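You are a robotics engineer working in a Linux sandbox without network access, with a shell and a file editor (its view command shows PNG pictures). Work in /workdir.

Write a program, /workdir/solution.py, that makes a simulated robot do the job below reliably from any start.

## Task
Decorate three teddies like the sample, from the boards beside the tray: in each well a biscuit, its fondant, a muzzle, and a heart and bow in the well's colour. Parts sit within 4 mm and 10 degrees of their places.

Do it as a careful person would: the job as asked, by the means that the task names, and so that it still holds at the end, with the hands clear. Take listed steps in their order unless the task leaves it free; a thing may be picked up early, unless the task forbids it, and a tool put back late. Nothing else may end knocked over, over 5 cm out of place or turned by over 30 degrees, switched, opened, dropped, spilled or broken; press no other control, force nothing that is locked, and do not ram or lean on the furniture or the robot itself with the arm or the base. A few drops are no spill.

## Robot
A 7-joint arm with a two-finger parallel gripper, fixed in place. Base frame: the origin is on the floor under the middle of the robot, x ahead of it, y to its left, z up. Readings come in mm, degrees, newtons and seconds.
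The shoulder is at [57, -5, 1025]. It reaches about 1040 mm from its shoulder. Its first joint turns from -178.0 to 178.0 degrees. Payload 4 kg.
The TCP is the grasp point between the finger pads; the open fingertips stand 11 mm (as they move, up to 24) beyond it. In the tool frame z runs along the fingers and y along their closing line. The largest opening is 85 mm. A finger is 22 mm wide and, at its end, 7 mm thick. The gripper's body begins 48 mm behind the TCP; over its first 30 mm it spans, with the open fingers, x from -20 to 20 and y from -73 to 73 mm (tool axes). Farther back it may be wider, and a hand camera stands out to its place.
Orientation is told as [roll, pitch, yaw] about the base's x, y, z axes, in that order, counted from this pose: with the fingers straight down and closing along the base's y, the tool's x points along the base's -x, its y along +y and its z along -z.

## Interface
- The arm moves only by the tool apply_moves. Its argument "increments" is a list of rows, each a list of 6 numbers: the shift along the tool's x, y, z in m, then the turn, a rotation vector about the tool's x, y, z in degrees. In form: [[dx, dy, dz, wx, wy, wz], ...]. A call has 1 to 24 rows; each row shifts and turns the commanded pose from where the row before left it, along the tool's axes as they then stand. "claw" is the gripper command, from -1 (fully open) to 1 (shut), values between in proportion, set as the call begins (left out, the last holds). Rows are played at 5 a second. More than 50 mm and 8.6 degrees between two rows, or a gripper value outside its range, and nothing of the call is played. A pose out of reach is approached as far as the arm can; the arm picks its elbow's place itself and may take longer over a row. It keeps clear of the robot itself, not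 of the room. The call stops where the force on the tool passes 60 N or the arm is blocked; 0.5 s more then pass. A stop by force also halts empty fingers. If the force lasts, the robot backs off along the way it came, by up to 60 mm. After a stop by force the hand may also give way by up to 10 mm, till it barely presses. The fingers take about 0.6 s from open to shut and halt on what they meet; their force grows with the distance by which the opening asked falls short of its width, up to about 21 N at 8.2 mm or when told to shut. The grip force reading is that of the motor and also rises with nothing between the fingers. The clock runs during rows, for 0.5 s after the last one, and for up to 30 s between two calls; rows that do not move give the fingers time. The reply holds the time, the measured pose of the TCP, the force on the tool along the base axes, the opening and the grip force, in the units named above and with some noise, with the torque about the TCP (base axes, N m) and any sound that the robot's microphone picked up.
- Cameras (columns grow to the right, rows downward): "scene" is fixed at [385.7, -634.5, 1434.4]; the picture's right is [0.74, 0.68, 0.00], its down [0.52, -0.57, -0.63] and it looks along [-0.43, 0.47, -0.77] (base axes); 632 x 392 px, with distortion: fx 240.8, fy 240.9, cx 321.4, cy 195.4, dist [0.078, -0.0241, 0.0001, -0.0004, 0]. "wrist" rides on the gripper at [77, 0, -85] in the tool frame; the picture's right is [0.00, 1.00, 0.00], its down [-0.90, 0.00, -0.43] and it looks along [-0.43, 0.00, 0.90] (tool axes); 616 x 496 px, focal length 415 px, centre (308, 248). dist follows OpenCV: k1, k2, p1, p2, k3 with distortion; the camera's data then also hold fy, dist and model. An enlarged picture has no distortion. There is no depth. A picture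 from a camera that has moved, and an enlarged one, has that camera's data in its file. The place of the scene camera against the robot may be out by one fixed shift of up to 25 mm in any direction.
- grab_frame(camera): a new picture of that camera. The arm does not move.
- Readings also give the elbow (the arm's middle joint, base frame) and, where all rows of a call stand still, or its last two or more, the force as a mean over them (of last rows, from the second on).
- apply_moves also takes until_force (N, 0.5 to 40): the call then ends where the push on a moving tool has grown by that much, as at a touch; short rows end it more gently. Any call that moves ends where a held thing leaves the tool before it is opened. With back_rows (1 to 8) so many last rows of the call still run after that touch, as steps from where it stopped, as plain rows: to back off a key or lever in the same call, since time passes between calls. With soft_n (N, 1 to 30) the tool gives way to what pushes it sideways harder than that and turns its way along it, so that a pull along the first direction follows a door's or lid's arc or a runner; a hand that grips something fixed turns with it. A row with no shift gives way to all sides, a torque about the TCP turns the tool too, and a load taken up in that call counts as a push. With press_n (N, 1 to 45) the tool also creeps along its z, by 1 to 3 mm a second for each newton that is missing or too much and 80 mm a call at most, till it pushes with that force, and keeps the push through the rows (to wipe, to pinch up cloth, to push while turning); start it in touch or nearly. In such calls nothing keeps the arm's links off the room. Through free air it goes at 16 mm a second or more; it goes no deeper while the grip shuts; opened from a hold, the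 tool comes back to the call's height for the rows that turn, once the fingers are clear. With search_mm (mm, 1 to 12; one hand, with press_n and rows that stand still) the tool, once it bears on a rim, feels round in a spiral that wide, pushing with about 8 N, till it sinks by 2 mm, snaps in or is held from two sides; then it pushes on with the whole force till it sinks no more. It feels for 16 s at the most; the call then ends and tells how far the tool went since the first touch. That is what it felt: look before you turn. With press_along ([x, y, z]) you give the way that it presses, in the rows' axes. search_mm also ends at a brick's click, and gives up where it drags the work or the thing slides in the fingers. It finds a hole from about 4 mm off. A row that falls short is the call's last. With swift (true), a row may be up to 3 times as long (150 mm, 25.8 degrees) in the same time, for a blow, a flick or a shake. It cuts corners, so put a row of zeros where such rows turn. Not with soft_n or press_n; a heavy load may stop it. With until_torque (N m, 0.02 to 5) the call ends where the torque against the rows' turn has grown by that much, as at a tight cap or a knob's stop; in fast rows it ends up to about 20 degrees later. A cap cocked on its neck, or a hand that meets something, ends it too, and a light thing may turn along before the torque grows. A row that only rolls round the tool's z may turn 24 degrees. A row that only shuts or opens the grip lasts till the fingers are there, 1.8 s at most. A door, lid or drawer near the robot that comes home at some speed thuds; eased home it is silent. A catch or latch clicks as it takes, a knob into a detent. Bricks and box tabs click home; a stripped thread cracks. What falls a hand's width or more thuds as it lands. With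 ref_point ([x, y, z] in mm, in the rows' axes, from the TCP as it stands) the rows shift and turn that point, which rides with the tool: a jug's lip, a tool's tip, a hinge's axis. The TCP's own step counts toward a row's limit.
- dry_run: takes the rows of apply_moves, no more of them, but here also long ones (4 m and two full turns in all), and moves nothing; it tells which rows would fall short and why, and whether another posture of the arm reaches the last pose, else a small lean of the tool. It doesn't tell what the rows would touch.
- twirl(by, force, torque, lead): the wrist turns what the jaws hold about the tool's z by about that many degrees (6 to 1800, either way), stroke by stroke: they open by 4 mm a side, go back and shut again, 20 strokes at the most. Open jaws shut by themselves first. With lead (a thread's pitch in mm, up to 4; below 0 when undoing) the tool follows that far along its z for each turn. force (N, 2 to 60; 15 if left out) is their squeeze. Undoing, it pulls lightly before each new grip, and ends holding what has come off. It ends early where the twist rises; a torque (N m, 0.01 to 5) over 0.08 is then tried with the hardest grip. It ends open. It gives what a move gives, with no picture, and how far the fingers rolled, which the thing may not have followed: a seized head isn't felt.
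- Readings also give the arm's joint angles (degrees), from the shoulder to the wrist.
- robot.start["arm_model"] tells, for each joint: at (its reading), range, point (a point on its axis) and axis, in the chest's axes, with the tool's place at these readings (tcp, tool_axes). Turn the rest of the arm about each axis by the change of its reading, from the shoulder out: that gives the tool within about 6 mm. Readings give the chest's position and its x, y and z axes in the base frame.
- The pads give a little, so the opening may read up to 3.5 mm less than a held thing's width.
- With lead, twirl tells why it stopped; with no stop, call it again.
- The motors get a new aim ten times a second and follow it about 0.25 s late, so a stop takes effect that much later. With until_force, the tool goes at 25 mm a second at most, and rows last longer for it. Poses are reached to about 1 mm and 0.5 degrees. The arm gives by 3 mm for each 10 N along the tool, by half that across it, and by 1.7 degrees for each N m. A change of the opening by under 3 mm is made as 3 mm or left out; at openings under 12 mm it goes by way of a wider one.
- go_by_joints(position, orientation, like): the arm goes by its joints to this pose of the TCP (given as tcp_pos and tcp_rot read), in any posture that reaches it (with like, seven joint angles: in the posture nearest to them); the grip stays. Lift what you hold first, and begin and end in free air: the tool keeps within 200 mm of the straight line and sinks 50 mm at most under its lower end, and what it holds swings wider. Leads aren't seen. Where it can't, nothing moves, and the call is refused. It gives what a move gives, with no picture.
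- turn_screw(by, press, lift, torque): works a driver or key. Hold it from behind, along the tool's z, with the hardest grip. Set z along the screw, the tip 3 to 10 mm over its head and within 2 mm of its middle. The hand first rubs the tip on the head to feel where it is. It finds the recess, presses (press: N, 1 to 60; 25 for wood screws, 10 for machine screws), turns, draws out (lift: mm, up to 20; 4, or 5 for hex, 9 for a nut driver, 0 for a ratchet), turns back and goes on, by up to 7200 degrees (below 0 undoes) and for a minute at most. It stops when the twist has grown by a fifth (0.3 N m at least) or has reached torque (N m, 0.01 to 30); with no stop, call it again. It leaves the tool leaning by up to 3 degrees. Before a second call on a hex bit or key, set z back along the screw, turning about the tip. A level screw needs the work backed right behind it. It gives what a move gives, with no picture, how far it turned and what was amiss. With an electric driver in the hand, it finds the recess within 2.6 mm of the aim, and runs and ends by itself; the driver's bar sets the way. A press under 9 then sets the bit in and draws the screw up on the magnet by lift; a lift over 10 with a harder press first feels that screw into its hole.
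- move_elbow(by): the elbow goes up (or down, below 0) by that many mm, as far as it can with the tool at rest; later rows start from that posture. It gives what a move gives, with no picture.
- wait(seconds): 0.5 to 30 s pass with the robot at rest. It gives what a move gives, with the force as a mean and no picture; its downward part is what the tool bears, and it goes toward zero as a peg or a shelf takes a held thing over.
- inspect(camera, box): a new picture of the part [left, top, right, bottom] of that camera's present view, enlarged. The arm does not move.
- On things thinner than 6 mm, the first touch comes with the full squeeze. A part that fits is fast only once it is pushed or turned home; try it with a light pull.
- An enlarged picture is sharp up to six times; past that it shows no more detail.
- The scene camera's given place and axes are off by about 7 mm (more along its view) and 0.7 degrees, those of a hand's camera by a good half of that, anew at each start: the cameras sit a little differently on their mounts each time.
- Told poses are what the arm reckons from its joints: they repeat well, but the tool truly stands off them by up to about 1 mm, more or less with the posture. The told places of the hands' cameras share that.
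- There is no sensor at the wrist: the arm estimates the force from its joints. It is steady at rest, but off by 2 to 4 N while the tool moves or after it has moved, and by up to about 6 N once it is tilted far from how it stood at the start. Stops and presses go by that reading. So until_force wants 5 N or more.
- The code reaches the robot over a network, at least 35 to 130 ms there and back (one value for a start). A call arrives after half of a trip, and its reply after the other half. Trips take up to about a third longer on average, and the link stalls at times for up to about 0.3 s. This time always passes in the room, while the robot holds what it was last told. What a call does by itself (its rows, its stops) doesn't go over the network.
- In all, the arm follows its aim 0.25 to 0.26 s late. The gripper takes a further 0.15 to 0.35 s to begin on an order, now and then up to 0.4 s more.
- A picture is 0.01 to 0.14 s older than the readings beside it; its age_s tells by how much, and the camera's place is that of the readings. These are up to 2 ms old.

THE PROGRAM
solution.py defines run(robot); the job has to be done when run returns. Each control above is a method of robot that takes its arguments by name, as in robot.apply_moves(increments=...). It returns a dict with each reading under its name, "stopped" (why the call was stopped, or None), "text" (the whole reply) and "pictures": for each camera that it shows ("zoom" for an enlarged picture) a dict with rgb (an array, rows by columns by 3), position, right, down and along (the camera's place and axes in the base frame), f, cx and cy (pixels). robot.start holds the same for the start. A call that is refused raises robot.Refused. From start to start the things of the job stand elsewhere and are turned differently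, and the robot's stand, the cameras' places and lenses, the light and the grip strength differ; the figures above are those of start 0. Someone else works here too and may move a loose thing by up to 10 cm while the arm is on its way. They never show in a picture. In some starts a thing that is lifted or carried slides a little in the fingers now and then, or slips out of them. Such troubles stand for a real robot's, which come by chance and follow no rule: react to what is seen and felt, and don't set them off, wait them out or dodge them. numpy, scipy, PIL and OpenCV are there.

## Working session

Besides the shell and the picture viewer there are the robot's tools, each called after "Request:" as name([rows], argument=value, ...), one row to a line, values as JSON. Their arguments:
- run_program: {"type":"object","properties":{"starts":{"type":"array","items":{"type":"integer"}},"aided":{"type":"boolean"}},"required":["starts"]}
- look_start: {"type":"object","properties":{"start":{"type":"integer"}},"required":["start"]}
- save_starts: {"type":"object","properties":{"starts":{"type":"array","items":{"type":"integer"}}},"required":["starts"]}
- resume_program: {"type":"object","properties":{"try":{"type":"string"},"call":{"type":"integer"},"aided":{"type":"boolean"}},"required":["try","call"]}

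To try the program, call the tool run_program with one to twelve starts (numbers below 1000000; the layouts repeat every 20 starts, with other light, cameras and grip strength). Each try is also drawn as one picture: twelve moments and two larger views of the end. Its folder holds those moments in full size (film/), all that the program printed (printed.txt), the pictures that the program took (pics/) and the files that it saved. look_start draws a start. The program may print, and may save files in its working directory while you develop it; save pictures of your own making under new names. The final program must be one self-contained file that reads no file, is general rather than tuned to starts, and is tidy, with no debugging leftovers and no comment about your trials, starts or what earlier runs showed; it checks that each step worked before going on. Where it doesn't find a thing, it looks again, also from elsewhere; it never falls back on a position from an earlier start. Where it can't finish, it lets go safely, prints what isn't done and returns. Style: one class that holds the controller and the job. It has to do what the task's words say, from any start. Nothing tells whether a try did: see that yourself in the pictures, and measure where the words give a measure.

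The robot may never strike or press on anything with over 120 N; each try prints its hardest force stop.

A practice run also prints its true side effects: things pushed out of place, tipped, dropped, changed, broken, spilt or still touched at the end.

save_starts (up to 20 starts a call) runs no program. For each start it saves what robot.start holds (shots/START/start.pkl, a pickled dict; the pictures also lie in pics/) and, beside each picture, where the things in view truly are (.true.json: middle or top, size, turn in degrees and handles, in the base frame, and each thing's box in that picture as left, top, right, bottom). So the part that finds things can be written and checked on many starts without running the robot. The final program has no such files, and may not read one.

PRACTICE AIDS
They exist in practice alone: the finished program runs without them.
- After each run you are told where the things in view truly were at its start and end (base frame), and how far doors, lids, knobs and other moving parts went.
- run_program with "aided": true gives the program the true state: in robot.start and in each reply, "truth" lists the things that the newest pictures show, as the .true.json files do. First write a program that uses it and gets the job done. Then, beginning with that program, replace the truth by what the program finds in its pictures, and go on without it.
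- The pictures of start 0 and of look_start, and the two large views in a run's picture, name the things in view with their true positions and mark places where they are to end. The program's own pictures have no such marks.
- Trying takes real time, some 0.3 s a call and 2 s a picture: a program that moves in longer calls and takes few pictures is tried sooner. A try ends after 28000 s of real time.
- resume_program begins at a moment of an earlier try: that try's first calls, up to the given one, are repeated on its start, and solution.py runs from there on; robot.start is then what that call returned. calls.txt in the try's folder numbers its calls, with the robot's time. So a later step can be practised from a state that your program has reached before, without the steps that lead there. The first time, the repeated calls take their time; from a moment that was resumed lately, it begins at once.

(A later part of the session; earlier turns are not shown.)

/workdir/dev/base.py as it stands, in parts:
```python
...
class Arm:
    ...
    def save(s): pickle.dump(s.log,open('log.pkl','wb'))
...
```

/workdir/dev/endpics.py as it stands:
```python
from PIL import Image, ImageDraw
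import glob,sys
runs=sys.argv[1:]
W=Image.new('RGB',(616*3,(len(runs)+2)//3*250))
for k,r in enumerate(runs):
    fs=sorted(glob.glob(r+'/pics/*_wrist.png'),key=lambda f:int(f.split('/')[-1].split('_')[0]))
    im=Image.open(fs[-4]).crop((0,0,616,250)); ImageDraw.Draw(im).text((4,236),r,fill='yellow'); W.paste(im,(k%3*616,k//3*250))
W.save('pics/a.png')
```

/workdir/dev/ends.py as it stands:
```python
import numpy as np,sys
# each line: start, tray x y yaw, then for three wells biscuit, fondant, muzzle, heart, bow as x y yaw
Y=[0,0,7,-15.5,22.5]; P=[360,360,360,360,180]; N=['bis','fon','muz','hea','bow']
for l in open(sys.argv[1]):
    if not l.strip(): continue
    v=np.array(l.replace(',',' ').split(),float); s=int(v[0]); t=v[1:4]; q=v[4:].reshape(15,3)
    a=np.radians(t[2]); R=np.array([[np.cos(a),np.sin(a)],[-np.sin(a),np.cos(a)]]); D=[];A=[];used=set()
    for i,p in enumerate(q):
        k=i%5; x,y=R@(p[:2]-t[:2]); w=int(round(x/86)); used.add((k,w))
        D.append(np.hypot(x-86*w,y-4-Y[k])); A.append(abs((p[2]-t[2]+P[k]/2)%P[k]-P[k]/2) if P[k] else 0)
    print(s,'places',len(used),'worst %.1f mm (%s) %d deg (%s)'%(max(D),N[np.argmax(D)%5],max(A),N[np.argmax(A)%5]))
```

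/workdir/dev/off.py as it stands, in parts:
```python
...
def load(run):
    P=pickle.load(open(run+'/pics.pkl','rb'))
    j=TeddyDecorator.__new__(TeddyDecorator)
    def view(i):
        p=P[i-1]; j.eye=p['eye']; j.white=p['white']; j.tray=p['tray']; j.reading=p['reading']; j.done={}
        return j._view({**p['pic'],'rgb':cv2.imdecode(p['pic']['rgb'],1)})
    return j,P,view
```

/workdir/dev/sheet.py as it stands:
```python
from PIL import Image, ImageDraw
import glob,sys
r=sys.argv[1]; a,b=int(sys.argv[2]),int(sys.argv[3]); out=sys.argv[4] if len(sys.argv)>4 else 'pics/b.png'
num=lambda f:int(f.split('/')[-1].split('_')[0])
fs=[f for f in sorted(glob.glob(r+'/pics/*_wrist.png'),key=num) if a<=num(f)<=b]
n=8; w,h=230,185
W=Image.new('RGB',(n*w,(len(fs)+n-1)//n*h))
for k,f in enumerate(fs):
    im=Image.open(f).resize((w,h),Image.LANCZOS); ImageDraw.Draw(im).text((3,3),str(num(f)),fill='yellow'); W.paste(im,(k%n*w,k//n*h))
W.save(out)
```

View /workdir/pics/b.png

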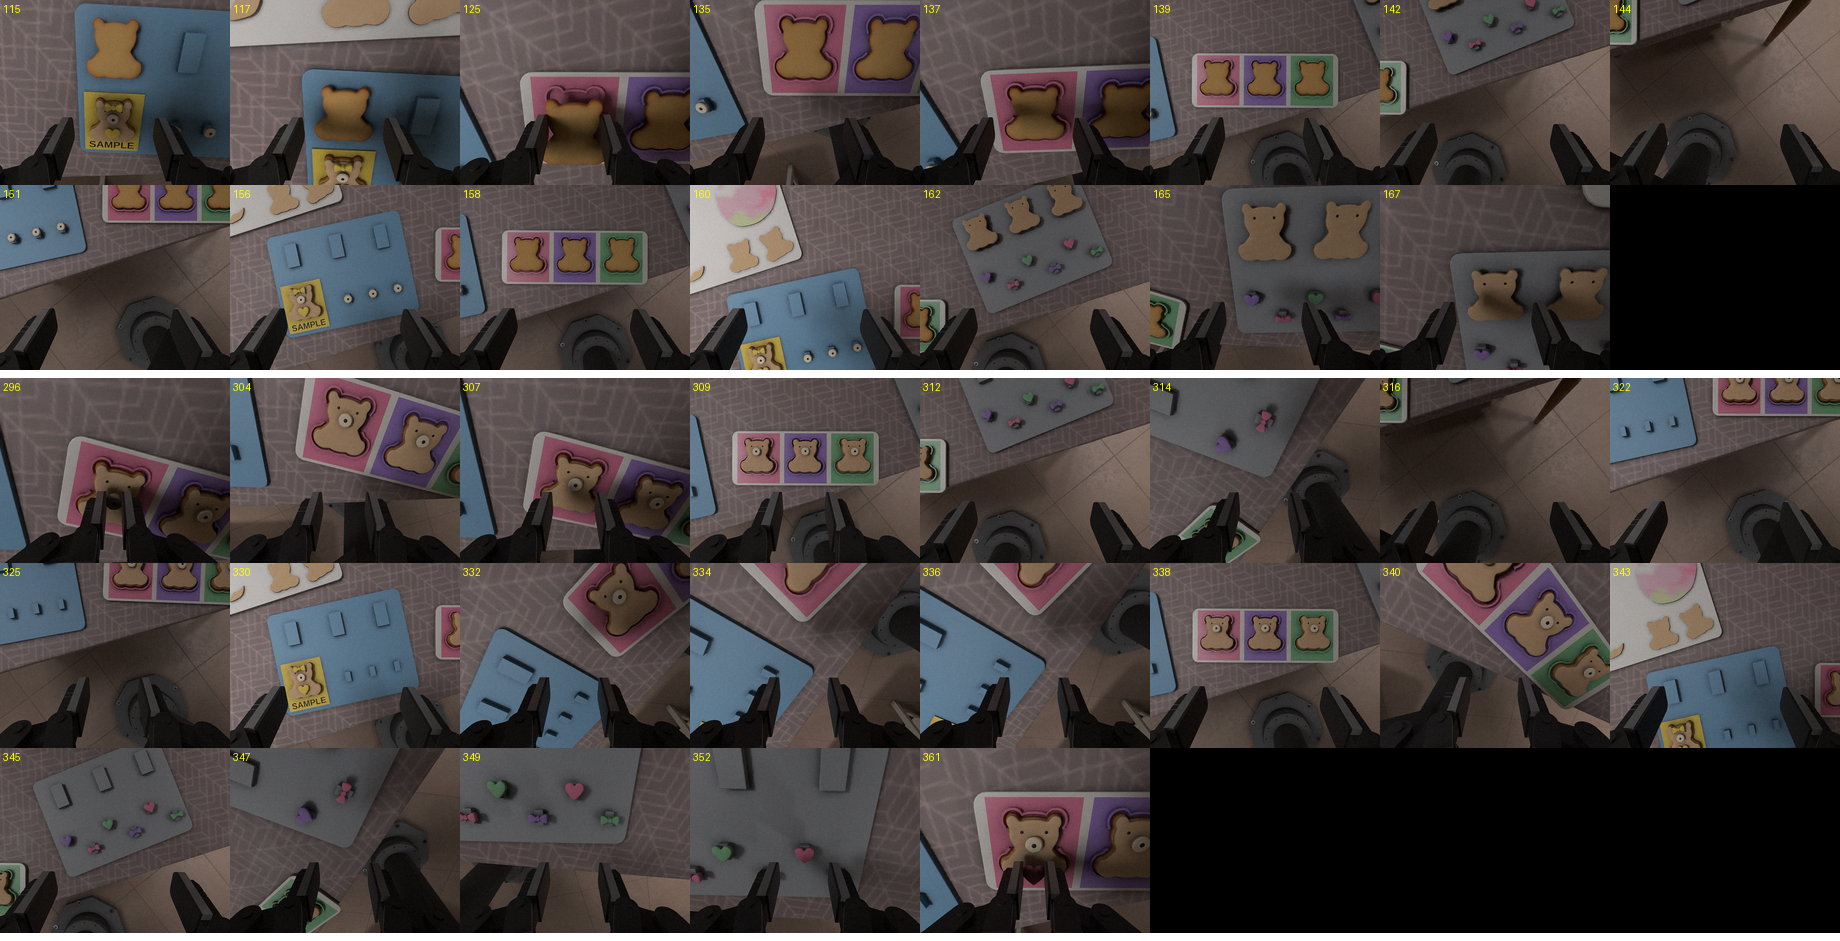

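View /workdir/pics/c.png

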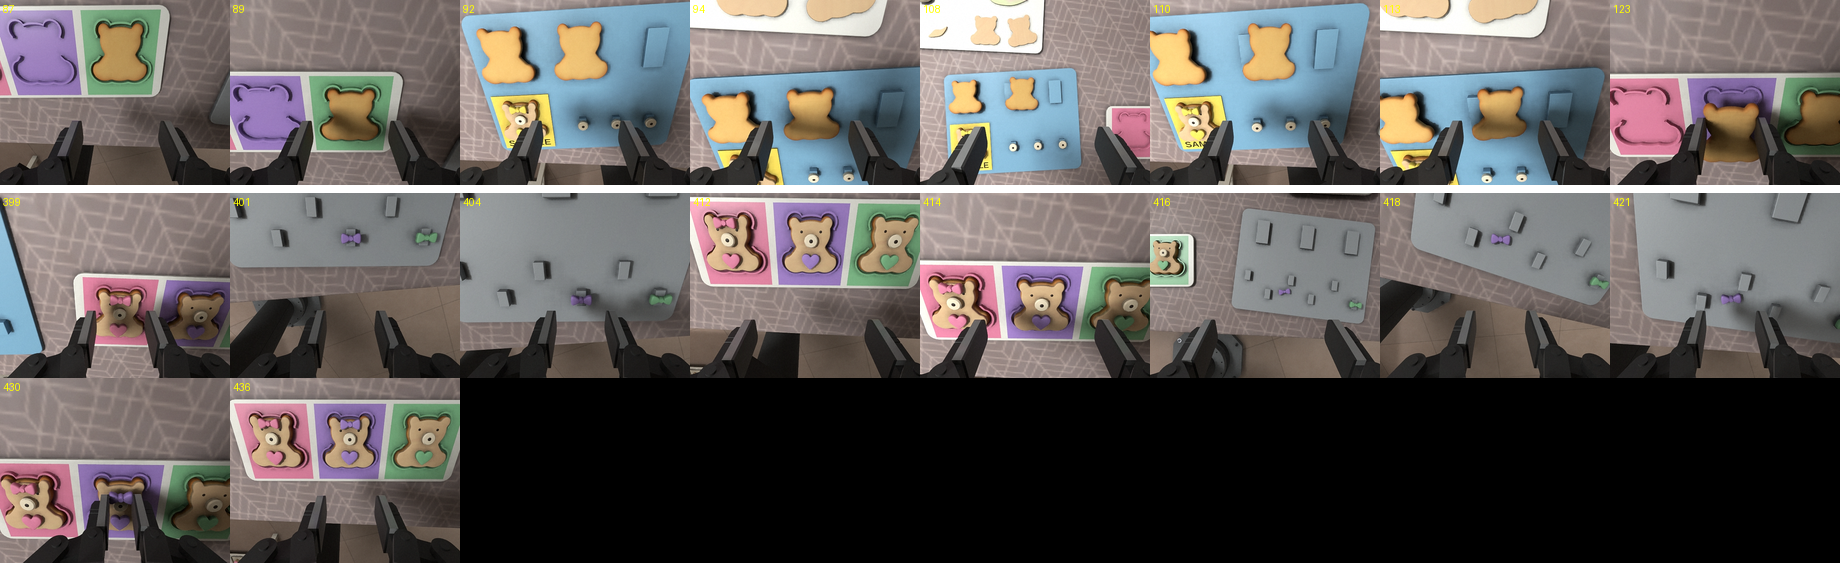

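Request:
run_program(starts=[340,341,342,343,344,345,346,347,348,349])

```text
start 340: the program ran to its end; ended at 479 s after 368 calls; force stops 0; side effects: none; picture: runs/065_start340/film.png
truly, at the start (base frame, mm): teddy tray middle [463.0, 505.0, 754.0], turned -38.0 degrees; bare teddy biscuit middle [195.0, 785.0, 765.0], turned -45.0 degrees; fondant teddy cover middle [613.0, 364.0, 764.0], turned -43.0 degrees; sugar muzzle middle [185.0, 658.0, 764.0], turned -45.0 degrees; tummy heart middle [661.0, 208.0, 764.0], turned -43.0 degrees; sugar bow middle [553.0, 267.0, 765.0], turned -43.0 degrees; bare teddy biscuit middle [253.0, 727.0, 765.0], turned -45.0 degrees; fondant teddy cover middle [673.0, 309.0, 764.0], turned -43.0 degrees; sugar muzzle middle [216.0, 626.0, 764.0], turned -45.0 degrees; tummy heart middle [544.0, 316.0, 764.0], turned -43.0 degrees; sugar bow middle [612.0, 213.0, 765.0], turned -43.0 degrees; bare teddy biscuit middle [311.0, 669.0, 765.0], turned -45.0 degrees; fondant teddy cover middle [733.0, 253.0, 764.0], turned -43.0 degrees; sugar muzzle middle [248.0, 595.0, 764.0], turned -45.0 degrees; tummy heart middle [603.0, 262.0, 764.0], turned -43.0 degrees; sugar bow middle [671.0, 158.0, 764.0], turned -43.0 degrees
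truly, at the end (base frame, mm): teddy tray middle [463.0, 505.0, 754.0], turned -38.0 degrees; bare teddy biscuit middle [399.0, 561.0, 758.0], turned -38.0 degrees; fondant teddy cover middle [399.0, 561.0, 763.0], turned -38.0 degrees; sugar muzzle middle [403.0, 567.0, 767.0], turned -38.0 degrees; tummy heart middle [388.0, 549.0, 767.0], turned -39.0 degrees; sugar bow middle [413.0, 579.0, 767.0], turned -38.0 degrees; bare teddy biscuit middle [466.0, 509.0, 758.0], turned -38.0 degrees; fondant teddy cover middle [466.0, 510.0, 763.0], turned -38.0 degrees; sugar muzzle middle [470.0, 514.0, 767.0], turned -38.0 degrees; tummy heart middle [456.0, 497.0, 767.0], turned -40.0 degrees; sugar bow middle [480.0, 527.0, 767.0], turned -38.0 degrees; bare teddy biscuit middle [534.0, 456.0, 758.0], turned -38.0 degrees; fondant teddy cover middle [534.0, 455.0, 763.0], turned -39.0 degrees; sugar muzzle middle [538.0, 460.0, 767.0], turned -39.0 degrees; tummy heart middle [524.0, 443.0, 767.0], turned -40.0 degrees; sugar bow middle [548.0, 473.0, 767.0], turned -38.0 degrees
truly, parts that move: pink gift box lid turns from 0 (shut) to 125 (open) degrees: -0 at the start, -0 to -0 on the way, -0 at the end; kitchen scale tare button slides from 0 (shut) to 2 (open) mm: -0 at the start, -0 to -0 on the way, -0 at the end
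All three teddies are decorated.

start 341: the program ran to its end; ended at 515 s after 375 calls; force stops 0; side effects: none; picture: runs/065_start341/film.png
truly, at the start (base frame, mm): teddy tray middle [463.0, 442.0, 754.0], turned -53.0 degrees; bare teddy biscuit middle [180.0, 729.0, 765.0], turned -49.0 degrees; fondant teddy cover middle [613.0, 294.0, 764.0], turned -45.0 degrees; sugar muzzle middle [161.0, 604.0, 764.0], turned -49.0 degrees; tummy heart middle [655.0, 135.0, 764.0], turned -45.0 degrees; sugar bow middle [549.0, 199.0, 765.0], turned -45.0 degrees; bare teddy biscuit middle [234.0, 668.0, 765.0], turned -49.0 degrees; fondant teddy cover middle [671.0, 235.0, 764.0], turned -45.0 degrees; sugar muzzle middle [190.0, 570.0, 764.0], turned -49.0 degrees; tummy heart middle [542.0, 249.0, 764.0], turned -45.0 degrees; sugar bow middle [606.0, 142.0, 765.0], turned -45.0 degrees; bare teddy biscuit middle [288.0, 606.0, 765.0], turned -49.0 degrees; fondant teddy cover middle [729.0, 177.0, 764.0], turned -45.0 degrees; sugar muzzle middle [220.0, 536.0, 764.0], turned -49.0 degrees; tummy heart middle [599.0, 192.0, 764.0], turned -45.0 degrees; sugar bow middle [662.0, 86.0, 764.0], turned -45.0 degrees
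truly, at the end (base frame, mm): teddy tray middle [463.0, 442.0, 754.0], turned -53.0 degrees; bare teddy biscuit middle [415.0, 514.0, 758.0], turned -53.0 degrees; fondant teddy cover middle [414.0, 514.0, 763.0], turned -53.0 degrees; sugar muzzle middle [420.0, 517.0, 767.0], turned -53.0 degrees; tummy heart middle [402.0, 504.0, 767.0], turned -54.0 degrees; sugar bow middle [432.0, 527.0, 767.0], turned -53.0 degrees; bare teddy biscuit middle [466.0, 444.0, 758.0], turned -51.0 degrees; fondant teddy cover middle [467.0, 445.0, 763.0], turned -52.0 degrees; sugar muzzle middle [472.0, 448.0, 767.0], turned -52.0 degrees; tummy heart middle [454.0, 435.0, 767.0], turned -53.0 degrees; sugar bow middle [485.0, 458.0, 767.0], turned -52.0 degrees; bare teddy biscuit middle [518.0, 376.0, 758.0], turned -54.0 degrees; fondant teddy cover middle [519.0, 376.0, 763.0], turned -53.0 degrees; sugar muzzle middle [524.0, 380.0, 767.0], turned -53.0 degrees; tummy heart middle [506.0, 367.0, 767.0], turned -54.0 degrees; sugar bow middle [537.0, 390.0, 767.0], turned -53.0 degrees
truly, parts that move: pink gift box lid turns from 0 (shut) to 125 (open) degrees: -0 at the start, -0 to -0 on the way, -0 at the end; kitchen scale tare button slides from 0 (shut) to 2 (open) mm: -0 at the start, -0 to -0 on the way, -0 at the end
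All three teddies are decorated.

start 342: the program ran to its end; ended at 514 s after 381 calls; force stops 0; side effects: none; picture: runs/065_start342/film.png
truly, at the start (base frame, mm): teddy tray middle [465.0, 310.0, 754.0], turned -55.0 degrees; bare teddy biscuit middle [203.0, 611.0, 765.0], turned -39.0 degrees; fondant teddy cover middle [655.0, 192.0, 764.0], turned -47.0 degrees; tummy heart middle [692.0, 33.0, 764.0], turned -47.0 degrees; sugar bow middle [588.0, 99.0, 765.0], turned -47.0 degrees; bare teddy biscuit middle [266.0, 560.0, 765.0], turned -39.0 degrees; fondant teddy cover middle [711.0, 133.0, 764.0], turned -47.0 degrees; sugar muzzle middle [240.0, 456.0, 764.0], turned -39.0 degrees; tummy heart middle [582.0, 149.0, 764.0], turned -47.0 degrees; sugar bow middle [643.0, 41.0, 765.0], turned -47.0 degrees; bare teddy biscuit middle [330.0, 508.0, 765.0], turned -39.0 degrees; fondant teddy cover middle [767.0, 73.0, 764.0], turned -47.0 degrees; sugar muzzle middle [275.0, 428.0, 764.0], turned -39.0 degrees; tummy heart middle [637.0, 91.0, 764.0], turned -47.0 degrees; sugar bow middle [698.0, -17.0, 764.0], turned -47.0 degrees; biscuit board middle [233.0, 519.0, 756.0], turned -39.0 degrees
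truly, at the end (base frame, mm): teddy tray middle [465.0, 310.0, 754.0], turned -55.0 degrees; bare teddy biscuit middle [419.0, 382.0, 758.0], turned -54.0 degrees; fondant teddy cover middle [420.0, 382.0, 763.0], turned -54.0 degrees; sugar muzzle middle [425.0, 385.0, 767.0], turned -55.0 degrees; tummy heart middle [407.0, 373.0, 767.0], turned -55.0 degrees; sugar bow middle [438.0, 395.0, 767.0], turned -54.0 degrees; bare teddy biscuit middle [469.0, 312.0, 758.0], turned -54.0 degrees; fondant teddy cover middle [469.0, 312.0, 763.0], turned -54.0 degrees; sugar muzzle middle [474.0, 314.0, 767.0], turned -55.0 degrees; tummy heart middle [456.0, 303.0, 767.0], turned -56.0 degrees; sugar bow middle [488.0, 326.0, 767.0], turned -54.0 degrees; bare teddy biscuit middle [519.0, 242.0, 758.0], turned -55.0 degrees; fondant teddy cover middle [519.0, 242.0, 763.0], turned -54.0 degrees; sugar muzzle middle [523.0, 245.0, 767.0], turned -55.0 degrees; tummy heart middle [505.0, 232.0, 767.0], turned -55.0 degrees; sugar bow middle [537.0, 254.0, 767.0], turned -54.0 degrees
truly, parts that move: kitchen scale tare button slides from 0 (shut) to 2 (open) mm: -0 at the start, -0 to -0 on the way, -0 at the end; pink gift box lid turns from 0 (shut) to 125 (open) degrees: -0 at the start, -0 to -0 on the way, -0 at the end
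All three teddies are decorated.

start 343: the program ran to its end; ended at 512 s after 383 calls; force stops 0; side effects: none; picture: runs/065_start343/film.png
truly, at the start (base frame, mm): teddy tray middle [389.0, 408.0, 754.0], turned -47.0 degrees; bare teddy biscuit middle [144.0, 705.0, 765.0], turned -52.0 degrees; fondant teddy cover middle [553.0, 265.0, 764.0], turned -39.0 degrees; tummy heart middle [611.0, 112.0, 764.0], turned -39.0 degrees; sugar bow middle [499.0, 165.0, 765.0], turned -39.0 degrees; bare teddy biscuit middle [195.0, 641.0, 765.0], turned -52.0 degrees; fondant teddy cover middle [617.0, 213.0, 764.0], turned -39.0 degrees; tummy heart middle [487.0, 213.0, 764.0], turned -39.0 degrees; sugar bow middle [561.0, 114.0, 765.0], turned -39.0 degrees; bare teddy biscuit middle [246.0, 577.0, 765.0], turned -52.0 degrees; fondant teddy cover middle [680.0, 161.0, 764.0], turned -39.0 degrees; tummy heart middle [549.0, 163.0, 764.0], turned -39.0 degrees; sugar bow middle [623.0, 63.0, 764.0], turned -39.0 degrees; drying board middle [584.0, 173.0, 756.0], turned -39.0 degrees; kitchen scale tare button middle [786.0, 188.0, 769.0], slid to -0.0 (shut 0.0, open 2.0)
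truly, at the end (base frame, mm): teddy tray middle [389.0, 408.0, 754.0], turned -47.0 degrees; bare teddy biscuit middle [333.0, 474.0, 758.0], turned -47.0 degrees; fondant teddy cover middle [333.0, 474.0, 763.0], turned -46.0 degrees; sugar muzzle middle [338.0, 478.0, 767.0], turned -47.0 degrees; tummy heart middle [321.0, 463.0, 767.0], turned -48.0 degrees; sugar bow middle [350.0, 489.0, 767.0], turned -46.0 degrees; bare teddy biscuit middle [393.0, 411.0, 758.0], turned -47.0 degrees; fondant teddy cover middle [392.0, 411.0, 763.0], turned -47.0 degrees; sugar muzzle middle [397.0, 416.0, 767.0], turned -47.0 degrees; tummy heart middle [381.0, 400.0, 767.0], turned -48.0 degrees; sugar bow middle [408.0, 427.0, 767.0], turned -46.0 degrees; bare teddy biscuit middle [451.0, 348.0, 758.0], turned -47.0 degrees; fondant teddy cover middle [450.0, 348.0, 763.0], turned -47.0 degrees; sugar muzzle middle [456.0, 353.0, 767.0], turned -47.0 degrees; tummy heart middle [438.0, 338.0, 767.0], turned -48.0 degrees; sugar bow middle [468.0, 363.0, 767.0], turned -46.0 degrees
truly, parts that move: kitchen scale tare button slides from 0 (shut) to 2 (open) mm: -0 at the start, -0 to -0 on the way, -0 at the end; pink gift box lid turns from 0 (shut) to 125 (open) degrees: -0 at the start, -0 to -0 on the way, -0 at the end
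All three teddies are decorated.

start 344: the program ran to its end; ended at 521 s after 380 calls; force stops 0; side effects: none; picture: runs/065_start344/film.png
truly, at the start (base frame, mm): teddy tray middle [407.0, 411.0, 754.0], turned -35.0 degrees; bare teddy biscuit middle [148.0, 677.0, 765.0], turned -42.0 degrees; fondant teddy cover middle [594.0, 261.0, 764.0], turned -45.0 degrees; sugar muzzle middle [143.0, 550.0, 764.0], turned -42.0 degrees; tummy heart middle [637.0, 102.0, 764.0], turned -45.0 degrees; sugar bow middle [531.0, 166.0, 765.0], turned -45.0 degrees; bare teddy biscuit middle [209.0, 622.0, 765.0], turned -42.0 degrees; fondant teddy cover middle [652.0, 203.0, 764.0], turned -45.0 degrees; sugar muzzle middle [176.0, 520.0, 764.0], turned -42.0 degrees; tummy heart middle [524.0, 215.0, 764.0], turned -45.0 degrees; sugar bow middle [587.0, 109.0, 765.0], turned -45.0 degrees; bare teddy biscuit middle [269.0, 566.0, 765.0], turned -42.0 degrees; fondant teddy cover middle [710.0, 145.0, 764.0], turned -45.0 degrees; sugar muzzle middle [210.0, 490.0, 764.0], turned -42.0 degrees; tummy heart middle [580.0, 159.0, 764.0], turned -45.0 degrees; sugar bow middle [644.0, 53.0, 764.0], turned -45.0 degrees
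truly, at the end (base frame, mm): teddy tray middle [407.0, 411.0, 754.0], turned -35.0 degrees; bare teddy biscuit middle [340.0, 463.0, 758.0], turned -36.0 degrees; fondant teddy cover middle [341.0, 464.0, 763.0], turned -36.0 degrees; sugar muzzle middle [344.0, 469.0, 767.0], turned -36.0 degrees; tummy heart middle [331.0, 451.0, 767.0], turned -37.0 degrees; sugar bow middle [354.0, 482.0, 767.0], turned -36.0 degrees; bare teddy biscuit middle [410.0, 415.0, 758.0], turned -36.0 degrees; fondant teddy cover middle [409.0, 414.0, 763.0], turned -35.0 degrees; sugar muzzle middle [414.0, 419.0, 767.0], turned -35.0 degrees; tummy heart middle [400.0, 402.0, 767.0], turned -37.0 degrees; sugar bow middle [422.0, 432.0, 767.0], turned -35.0 degrees; bare teddy biscuit middle [480.0, 365.0, 758.0], turned -35.0 degrees; fondant teddy cover middle [481.0, 365.0, 763.0], turned -35.0 degrees; sugar muzzle middle [484.0, 370.0, 767.0], turned -35.0 degrees; tummy heart middle [471.0, 351.0, 767.0], turned -36.0 degrees; sugar bow middle [494.0, 382.0, 767.0], turned -35.0 degrees
truly, parts that move: pink gift box lid turns from 0 (shut) to 125 (open) degrees: -0 at the start, -0 to -0 on the way, -0 at the end; kitchen scale tare button slides from 0 (shut) to 2 (open) mm: -0 at the start, -0 to -0 on the way, -0 at the end
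All three teddies are decorated.

start 345: the program ran to its end; ended at 495 s after 387 calls; force stops 0; side effects: none; picture: runs/065_start345/film.png
truly, at the start (base frame, mm): teddy tray middle [536.0, 328.0, 754.0], turned -48.0 degrees; bare teddy biscuit middle [299.0, 609.0, 765.0], turned -49.0 degrees; fondant teddy cover middle [700.0, 189.0, 764.0], turned -37.0 degrees; sugar muzzle middle [279.0, 484.0, 764.0], turned -49.0 degrees; tummy heart middle [764.0, 38.0, 764.0], turned -37.0 degrees; sugar bow middle [650.0, 86.0, 765.0], turned -37.0 degrees; bare teddy biscuit middle [353.0, 547.0, 765.0], turned -49.0 degrees; fondant teddy cover middle [766.0, 140.0, 764.0], turned -37.0 degrees; sugar muzzle middle [308.0, 450.0, 764.0], turned -49.0 degrees; tummy heart middle [636.0, 134.0, 764.0], turned -37.0 degrees; sugar bow middle [714.0, 38.0, 765.0], turned -37.0 degrees; bare teddy biscuit middle [406.0, 485.0, 765.0], turned -49.0 degrees; fondant teddy cover middle [831.0, 90.0, 764.0], turned -37.0 degrees; sugar muzzle middle [338.0, 416.0, 764.0], turned -49.0 degrees; tummy heart middle [700.0, 86.0, 764.0], turned -37.0 degrees; sugar bow middle [778.0, -10.0, 764.0], turned -37.0 degrees
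truly, at the end (base frame, mm): teddy tray middle [536.0, 328.0, 754.0], turned -48.0 degrees; bare teddy biscuit middle [481.0, 394.0, 758.0], turned -48.0 degrees; fondant teddy cover middle [480.0, 395.0, 763.0], turned -49.0 degrees; sugar muzzle middle [486.0, 400.0, 767.0], turned -48.0 degrees; tummy heart middle [469.0, 385.0, 767.0], turned -50.0 degrees; sugar bow middle [498.0, 410.0, 767.0], turned -48.0 degrees; bare teddy biscuit middle [539.0, 331.0, 758.0], turned -49.0 degrees; fondant teddy cover middle [539.0, 331.0, 763.0], turned -48.0 degrees; sugar muzzle middle [544.0, 335.0, 767.0], turned -49.0 degrees; tummy heart middle [528.0, 321.0, 767.0], turned -50.0 degrees; sugar bow middle [556.0, 345.0, 767.0], turned -48.0 degrees; bare teddy biscuit middle [597.0, 267.0, 758.0], turned -48.0 degrees; fondant teddy cover middle [597.0, 267.0, 763.0], turned -49.0 degrees; sugar muzzle middle [601.0, 270.0, 767.0], turned -49.0 degrees; tummy heart middle [584.0, 256.0, 767.0], turned -50.0 degrees; sugar bow middle [613.0, 281.0, 767.0], turned -48.0 degrees
truly, parts that move: pink gift box lid turns from 0 (shut) to 125 (open) degrees: -0 at the start, -0 to -0 on the way, -0 at the end; kitchen scale tare button slides from 0 (shut) to 2 (open) mm: -0 at the start, -0 to -0 on the way, -0 at the end
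All three teddies are decorated.

start 346: the program ran to its end; ended at 479 s after 371 calls; force stops 0; side effects: none; picture: runs/065_start346/film.png
truly, at the start (base frame, mm): teddy tray middle [438.0, 437.0, 754.0], turned -48.0 degrees; bare teddy biscuit middle [195.0, 714.0, 765.0], turned -45.0 degrees; fondant teddy cover middle [594.0, 303.0, 764.0], turned -41.0 degrees; sugar muzzle middle [184.0, 588.0, 764.0], turned -45.0 degrees; tummy heart middle [649.0, 149.0, 764.0], turned -41.0 degrees; sugar bow middle [538.0, 204.0, 765.0], turned -41.0 degrees; bare teddy biscuit middle [253.0, 656.0, 765.0], turned -45.0 degrees; fondant teddy cover middle [656.0, 250.0, 764.0], turned -41.0 degrees; sugar muzzle middle [216.0, 556.0, 764.0], turned -45.0 degrees; tummy heart middle [527.0, 253.0, 764.0], turned -41.0 degrees; sugar bow middle [599.0, 152.0, 765.0], turned -41.0 degrees; bare teddy biscuit middle [311.0, 598.0, 765.0], turned -45.0 degrees; fondant teddy cover middle [719.0, 197.0, 764.0], turned -41.0 degrees; sugar muzzle middle [248.0, 524.0, 764.0], turned -45.0 degrees; tummy heart middle [588.0, 201.0, 764.0], turned -41.0 degrees; sugar bow middle [659.0, 100.0, 764.0], turned -41.0 degrees
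truly, at the end (base frame, mm): teddy tray middle [438.0, 437.0, 754.0], turned -48.0 degrees; bare teddy biscuit middle [384.0, 505.0, 758.0], turned -49.0 degrees; fondant teddy cover middle [384.0, 505.0, 763.0], turned -49.0 degrees; sugar muzzle middle [389.0, 508.0, 767.0], turned -49.0 degrees; tummy heart middle [372.0, 495.0, 767.0], turned -50.0 degrees; sugar bow middle [401.0, 520.0, 767.0], turned -48.0 degrees; bare teddy biscuit middle [441.0, 440.0, 758.0], turned -49.0 degrees; fondant teddy cover middle [441.0, 441.0, 763.0], turned -49.0 degrees; sugar muzzle middle [447.0, 444.0, 767.0], turned -49.0 degrees; tummy heart middle [429.0, 430.0, 767.0], turned -50.0 degrees; sugar bow middle [458.0, 455.0, 767.0], turned -48.0 degrees; bare teddy biscuit middle [498.0, 375.0, 758.0], turned -48.0 degrees; fondant teddy cover middle [499.0, 375.0, 763.0], turned -48.0 degrees; sugar muzzle middle [504.0, 379.0, 767.0], turned -48.0 degrees; tummy heart middle [486.0, 365.0, 767.0], turned -49.0 degrees; sugar bow middle [516.0, 391.0, 767.0], turned -48.0 degrees
truly, parts that move: pink gift box lid turns from 0 (shut) to 125 (open) degrees: -0 at the start, -0 to -0 on the way, -0 at the end; kitchen scale tare button slides from 0 (shut) to 2 (open) mm: -0 at the start, -0 to -0 on the way, -0 at the end
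All three teddies are decorated.

start 347: the program ran to its end; ended at 507 s after 383 calls; force stops 0; side effects: none; picture: runs/065_start347/film.png
truly, at the start (base frame, mm): teddy tray middle [525.0, 380.0, 754.0], turned -44.0 degrees; bare teddy biscuit middle [270.0, 639.0, 765.0], turned -49.0 degrees; fondant teddy cover middle [675.0, 214.0, 764.0], turned -39.0 degrees; sugar muzzle middle [251.0, 514.0, 764.0], turned -49.0 degrees; tummy heart middle [735.0, 61.0, 764.0], turned -39.0 degrees; sugar bow middle [623.0, 113.0, 765.0], turned -39.0 degrees; bare teddy biscuit middle [324.0, 577.0, 765.0], turned -49.0 degrees; fondant teddy cover middle [739.0, 163.0, 764.0], turned -39.0 degrees; sugar muzzle middle [280.0, 480.0, 764.0], turned -49.0 degrees; tummy heart middle [610.0, 161.0, 764.0], turned -39.0 degrees; sugar bow middle [685.0, 63.0, 765.0], turned -39.0 degrees; bare teddy biscuit middle [378.0, 515.0, 765.0], turned -49.0 degrees; fondant teddy cover middle [803.0, 111.0, 764.0], turned -39.0 degrees; sugar muzzle middle [310.0, 446.0, 764.0], turned -49.0 degrees; tummy heart middle [672.0, 111.0, 764.0], turned -39.0 degrees; sugar bow middle [748.0, 13.0, 764.0], turned -39.0 degrees
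truly, at the end (base frame, mm): teddy tray middle [526.0, 380.0, 754.0], turned -44.0 degrees; bare teddy biscuit middle [466.0, 442.0, 758.0], turned -44.0 degrees; fondant teddy cover middle [467.0, 444.0, 763.0], turned -44.0 degrees; sugar muzzle middle [471.0, 448.0, 767.0], turned -45.0 degrees; tummy heart middle [456.0, 432.0, 767.0], turned -46.0 degrees; sugar bow middle [484.0, 460.0, 767.0], turned -44.0 degrees; bare teddy biscuit middle [528.0, 383.0, 758.0], turned -44.0 degrees; fondant teddy cover middle [529.0, 384.0, 763.0], turned -44.0 degrees; sugar muzzle middle [533.0, 387.0, 767.0], turned -45.0 degrees; tummy heart middle [518.0, 372.0, 767.0], turned -47.0 degrees; sugar bow middle [545.0, 400.0, 767.0], turned -44.0 degrees; bare teddy biscuit middle [590.0, 324.0, 758.0], turned -44.0 degrees; fondant teddy cover middle [590.0, 324.0, 763.0], turned -44.0 degrees; sugar muzzle middle [594.0, 327.0, 767.0], turned -45.0 degrees; tummy heart middle [579.0, 311.0, 767.0], turned -47.0 degrees; sugar bow middle [606.0, 339.0, 767.0], turned -43.0 degrees
truly, parts that move: pink gift box lid turns from 0 (shut) to 125 (open) degrees: -0 at the start, -0 to -0 on the way, -0 at the end; kitchen scale tare button slides from 0 (shut) to 2 (open) mm: -0 at the start, -0 to -0 on the way, -0 at the end
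All three teddies are decorated.

start 348: the program ran to its end; ended at 489 s after 376 calls; force stops 0; side effects: none; picture: runs/065_start348/film.png
truly, at the start (base frame, mm): teddy tray middle [552.0, 323.0, 754.0], turned -58.0 degrees; bare teddy biscuit middle [300.0, 614.0, 765.0], turned -51.0 degrees; fondant teddy cover middle [705.0, 179.0, 764.0], turned -38.0 degrees; sugar muzzle middle [277.0, 489.0, 764.0], turned -51.0 degrees; bare teddy biscuit middle [352.0, 550.0, 765.0], turned -51.0 degrees; fondant teddy cover middle [770.0, 129.0, 764.0], turned -38.0 degrees; sugar muzzle middle [306.0, 454.0, 764.0], turned -51.0 degrees; bare teddy biscuit middle [404.0, 487.0, 765.0], turned -51.0 degrees; fondant teddy cover middle [835.0, 79.0, 764.0], turned -38.0 degrees; sugar muzzle middle [335.0, 419.0, 764.0], turned -51.0 degrees; biscuit board middle [312.0, 517.0, 756.0], turned -51.0 degrees; sample teddy middle [228.0, 552.0, 763.0], turned -51.0 degrees; fondant bear middle [415.0, 650.0, 758.0]
truly, at the end (base frame, mm): teddy tray middle [552.0, 323.0, 754.0], turned -58.0 degrees; bare teddy biscuit middle [510.0, 399.0, 758.0], turned -57.0 degrees; fondant teddy cover middle [511.0, 399.0, 763.0], turned -58.0 degrees; sugar muzzle middle [516.0, 402.0, 767.0], turned -59.0 degrees; tummy heart middle [497.0, 391.0, 767.0], turned -61.0 degrees; sugar bow middle [529.0, 410.0, 767.0], turned -58.0 degrees; bare teddy biscuit middle [556.0, 326.0, 758.0], turned -59.0 degrees; fondant teddy cover middle [556.0, 326.0, 763.0], turned -59.0 degrees; sugar muzzle middle [562.0, 328.0, 767.0], turned -58.0 degrees; tummy heart middle [542.0, 318.0, 767.0], turned -61.0 degrees; sugar bow middle [574.0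, 337.0, 767.0], turned -58.0 degrees; bare teddy biscuit middle [601.0, 251.0, 758.0], turned -59.0 degrees; fondant teddy cover middle [601.0, 251.0, 763.0], turned -60.0 degrees; sugar muzzle middle [607.0, 255.0, 767.0], turned -59.0 degrees; tummy heart middle [587.0, 243.0, 767.0], turned -60.0 degrees; sugar bow middle [620.0, 263.0, 767.0], turned -58.0 degrees
truly, parts that move: pink gift box lid turns from 0 (shut) to 125 (open) degrees: -0 at the start, -0 to -0 on the way, -0 at the end; kitchen scale tare button slides from 0 (shut) to 2 (open) mm: -0 at the start, -0 to -0 on the way, -0 at the end
All three teddies are decorated.

start 349: the program ran to its end; ended at 495 s after 379 calls; force stops 0; side effects: none; picture: runs/065_start349/film.png
truly, at the start (base frame, mm): teddy tray middle [438.0, 395.0, 754.0], turned -47.0 degrees; bare teddy biscuit middle [176.0, 655.0, 765.0], turned -41.0 degrees; fondant teddy cover middle [620.0, 229.0, 764.0], turned -49.0 degrees; tummy heart middle [652.0, 68.0, 764.0], turned -49.0 degrees; sugar bow middle [550.0, 139.0, 765.0], turned -49.0 degrees; bare teddy biscuit middle [238.0, 601.0, 765.0], turned -41.0 degrees; fondant teddy cover middle [674.0, 167.0, 764.0], turned -49.0 degrees; tummy heart middle [547.0, 188.0, 764.0], turned -49.0 degrees; sugar bow middle [603.0, 78.0, 765.0], turned -49.0 degrees; bare teddy biscuit middle [300.0, 548.0, 765.0], turned -41.0 degrees; fondant teddy cover middle [728.0, 106.0, 764.0], turned -49.0 degrees; sugar muzzle middle [243.0, 469.0, 764.0], turned -41.0 degrees; tummy heart middle [599.0, 128.0, 764.0], turned -49.0 degrees; sugar bow middle [656.0, 18.0, 764.0], turned -49.0 degrees; biscuit board middle [204.0, 562.0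, 756.0], turned -41.0 degrees; rolling pin middle [643.0, 416.0, 763.0], turned 170.0 degrees
truly, at the end (base frame, mm): teddy tray middle [438.0, 395.0, 754.0], turned -47.0 degrees; bare teddy biscuit middle [382.0, 461.0, 758.0], turned -47.0 degrees; fondant teddy cover middle [382.0, 462.0, 763.0], turned -47.0 degrees; sugar muzzle middle [386.0, 467.0, 767.0], turned -47.0 degrees; tummy heart middle [371.0, 451.0, 767.0], turned -47.0 degrees; sugar bow middle [399.0, 477.0, 767.0], turned -47.0 degrees; bare teddy biscuit middle [440.0, 398.0, 758.0], turned -47.0 degrees; fondant teddy cover middle [439.0, 399.0, 763.0], turned -45.0 degrees; sugar muzzle middle [445.0, 404.0, 767.0], turned -46.0 degrees; tummy heart middle [429.0, 388.0, 767.0], turned -47.0 degrees; sugar bow middle [456.0, 415.0, 767.0], turned -45.0 degrees; bare teddy biscuit middle [499.0, 336.0, 758.0], turned -47.0 degrees; fondant teddy cover middle [500.0, 337.0, 763.0], turned -47.0 degrees; sugar muzzle middle [503.0, 341.0, 767.0], turned -47.0 degrees; tummy heart middle [487.0, 326.0, 767.0], turned -48.0 degrees; sugar bow middle [516.0, 351.0, 767.0], turned -47.0 degrees
truly, parts that move: kitchen scale tare button slides from 0 (shut) to 2 (open) mm: -0 at the start, -0 to -0 on the way, -0 at the end
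All three teddies are decorated.
```

```bash
cd /workdir && cat > dev/e4.txt <<'E'
340 463 505 -38  399 561 -38 399 561 -38 403 567 -38 388 549 -39 413 579 -38  466 509 -38 466 510 -38 470 514 -38 456 497 -40 480 527 -38  534 456 -38 534 455 -39 538 460 -39 524 443 -40 548 473 -38
341 463 442 -53  415 514 -53 414 514 -53 420 517 -53 402 504 -54 432 527 -53  466 444 -51 467 445 -52 472 448 -52 454 435 -53 485 458 -52  518 376 -54 519 376 -53 524 380 -53 506 367 -54 537 390 -53
342 465 310 -55  419 382 -54 420 382 -54 425 385 -55 407 373 -55 438 395 -54  469 312 -54 469 312 -54 474 314 -55 456 303 -56 488 326 -54  519 242 -55 519 242 -54 523 245 -55 505 232 -55 537 254 -54
343 389 408 -47  333 474 -47 333 474 -46 338 478 -47 321 463 -48 350 489 -46  393 411 -47 392 411 -47 397 416 -47 381 400 -48 408 427 -46  451 348 -47 450 348 -47 456 353 -47 438 338 -48 468 363 -46
344 407 411 -35  340 463 -36 341 464 -36 344 469 -36 331 451 -37 354 482 -36  410 415 -36 409 414 -35 414 419 -35 400 402 -37 422 432 -35  480 365 -35 481 365 -35 484 370 -35 471 351 -36 494 382 -35
345 536 328 -48  481 394 -48 480 395 -49 486 400 -48 469 385 -50 498 410 -48  539 331 -49 539 331 -48 544 335 -49 528 321 -50 556 345 -48  597 267 -48 597 267 -49 601 270 -49 584 256 -50 613 281 -48
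346 438 437 -48  384 505 -49 384 505 -49 389 508 -49 372 495 -50 401 520 -48  441 440 -49 441 441 -49 447 444 -49 429 430 -50 458 455 -48  498 375 -48 499 375 -48 504 379 -48 486 365 -49 516 391 -48
347 526 380 -44  466 442 -44 467 444 -44 471 448 -45 456 432 -46 484 460 -44  528 383 -44 529 384 -44 533 387 -45 518 372 -47 545 400 -44  590 324 -44 590 324 -44 594 327 -45 579 311 -47 606 339 -43
348 552 323 -58  510 399 -57 511 399 -58 516 402 -59 497 391 -61 529 410 -58  556 326 -59 556 326 -59 562 328 -58 542 318 -61 574 337 -58  601 251 -59 601 251 -60 607 255 -59 587 243 -60 620 263 -58
349 438 395 -47  382 461 -47 382 462 -47 386 467 -47 371 451 -47 399 477 -47  440 398 -47 439 399 -45 445 404 -46 429 388 -47 456 415 -45  499 336 -47 500 337 -47 503 341 -47 487 326 -48 516 351 -47
E
python dev/ends.py dev/e4.txt; for d in runs/065_start34*; do echo -n "$(ls $d/pics | grep -c 'wrist.png')/$(ls $d/pics | grep -c 'zoom.png') "; done; echo; python dev/endpics.py runs/065_start34*; cmp solution.py good_064.py && cmp solution.py runs/065_start349/solution.py && echo unchanged; awk 'length>100' solution.py | wc -l; grep -n "open(\|truth\|pickle\|print(" solution.py
```

```text
340 places 15 worst 1.9 mm (fon) 2 deg (hea)
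341 places 15 worst 1.3 mm (bow) 2 deg (bis)
342 places 15 worst 2.3 mm (muz) 1 deg (bis)
343 places 15 worst 1.4 mm (hea) 1 deg (fon)
344 places 15 worst 2.2 mm (bow) 2 deg (hea)
345 places 15 worst 1.6 mm (muz) 2 deg (hea)
346 places 15 worst 1.8 mm (hea) 2 deg (hea)
347 places 15 worst 1.9 mm (muz) 3 deg (hea)
348 places 15 worst 1.5 mm (fon) 3 deg (hea)
349 places 15 worst 2.4 mm (bow) 2 deg (fon)
96/18 98/18 96/18 96/18 96/18 96/18 96/18 96/18 98/18 96/18 
unchanged
0
364:            print('Cannot go on:', error)
367:        print('Not done: ' + ', '.join(missing) if missing else 'All three teddies are decorated.')
```

View /workdir/pics/a.png

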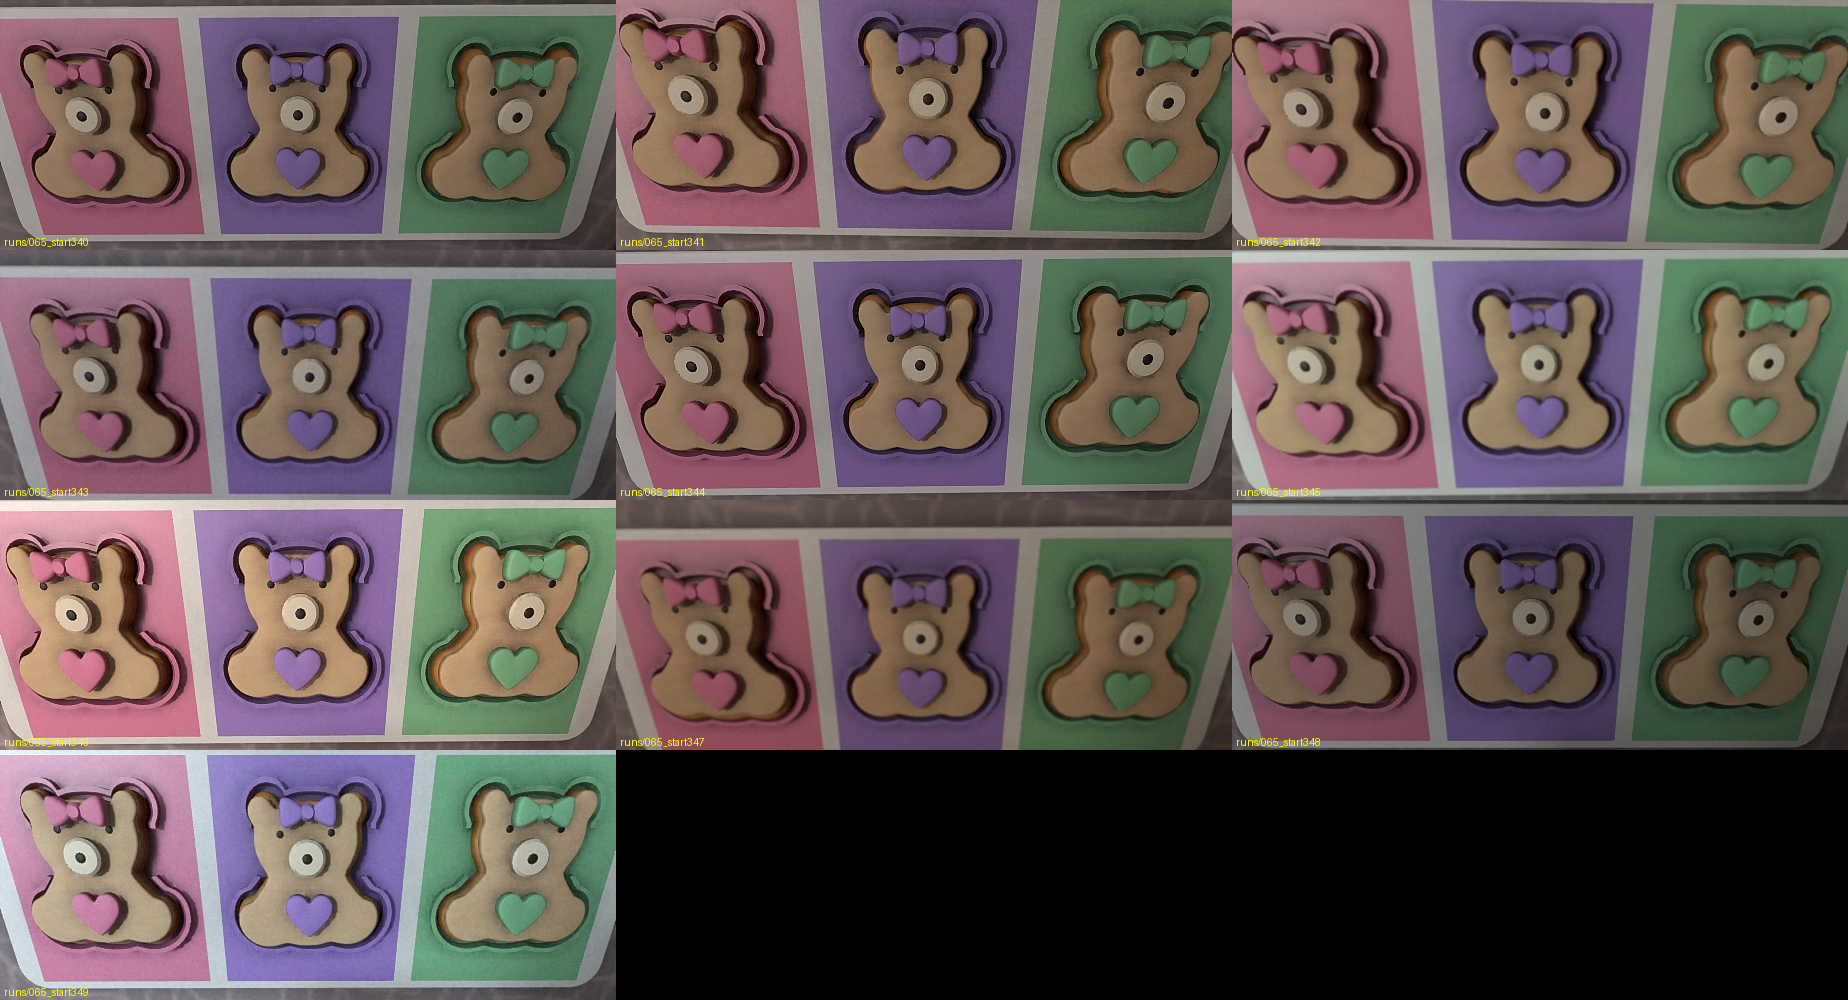

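```bash
cd /workdir && python - <<'E'
import glob,json
from PIL import Image, ImageDraw
num=lambda f:int(f.split('/')[-1].split('_')[0])
for s in (340,341,348):
    c=[l.split()[-1] for l in open(f'runs/065_start{s}/calls.txt')]
    fs=sorted(glob.glob(f'runs/065_start{s}/pics/*_wrist.json'),key=num)
    print(s,' '.join(f"{num(f)}:{json.load(open(f))['position'][2]:.0f}" for f in fs))
E
```

```text
340 0:1130 3:1154 6:1037 9:922 13:922 15:923 18:892 20:893 28:930 30:1045 33:1045 36:1046 38:1045 41:937 43:908 45:935 48:902 57:887 64:926 66:891 69:935 71:912 80:898 87:926 89:891 92:931 94:919 102:906 109:927 112:892 114:934 116:898 128:884 134:933 137:898 139:934 141:899 149:884 159:932 161:897 164:935 166:906 177:892 184:934 186:898 188:936 191:901 199:886 206:938 209:902 211:937 214:901 222:885 228:938 231:903 234:935 237:901 248:885 255:938 258:902 260:936 263:901 272:885 279:937 282:902 284:936 287:900 295:884 301:938 304:902 306:936 309:901 317:884 323:937 326:902 328:935 331:900 339:884 345:937 348:902 351:935 354:900 363:884 371:937 374:902 376:935 379:900 387:884 394:937 397:902 399:933 401:898 403:933 405:898 407:933 409:898
341 0:1141 3:1165 6:1052 9:938 13:938 15:938 18:907 20:907 30:929 32:1044 35:1045 38:1046 40:1045 43:936 45:901 47:934 50:899 59:883 66:927 68:891 71:933 73:898 85:884 92:926 95:892 97:935 99:910 109:896 116:928 118:892 121:934 123:899 131:883 141:933 143:898 146:934 148:899 156:884 163:933 165:898 167:934 169:912 172:934 174:899 182:883 189:933 191:898 194:936 197:901 205:885 212:938 215:903 217:936 221:901 228:886 235:938 238:903 240:937 243:901 251:886 257:938 261:903 263:935 266:901 275:886 282:938 285:903 287:936 290:900 298:885 308:938 311:903 313:936 316:900 323:885 330:938 333:903 335:936 338:901 347:885 354:938 357:902 359:936 362:900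 370:885 379:938 382:903 384:936 387:900 395:884 402:938 405:902 407:934 409:898 412:933 414:898 416:934 418:898
348 0:1141 3:1166 6:1045 9:930 13:930 15:930 18:901 20:900 28:930 31:1044 33:1044 36:1044 38:1044 41:936 43:901 45:934 48:898 58:885 67:926 69:891 72:934 74:899 83:884 92:926 94:891 97:933 99:898 107:885 114:927 116:892 119:934 121:899 132:884 140:933 142:898 145:935 147:906 155:892 162:933 164:897 166:935 168:903 171:932 173:919 182:893 190:933 192:897 194:936 197:901 205:886 213:938 216:902 218:935 221:901 229:886 235:938 238:903 240:936 243:901 251:887 258:938 261:903 263:936 266:901 275:884 281:938 284:903 286:935 289:900 297:884 304:937 307:902 310:935 313:900 321:885 328:937 331:902 333:935 336:900 348:884 354:937 357:901 359:936 362:900 373:885 379:938 382:902 384:938 387:908 395:893 401:938 404:902 406:933 408:898 410:934 412:898 415:933 417:897
```

```bash
cd /workdir && python dev/sheet.py runs/065_start341 163 190 pics/b1.png && python dev/sheet.py runs/065_start348 162 191 pics/b2.png && python - <<'E'
from PIL import Image
ims=[Image.open(f'pics/{f}.png') for f in ('b1','b2')]
W=Image.new('RGB',(ims[0].width,sum(i.height+8 for i in ims)),'white'); y=0
for i in ims: W.paste(i,(0,y)); y+=i.height+8
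W.save('pics/b.png')
E
```

```text
(no output)
```

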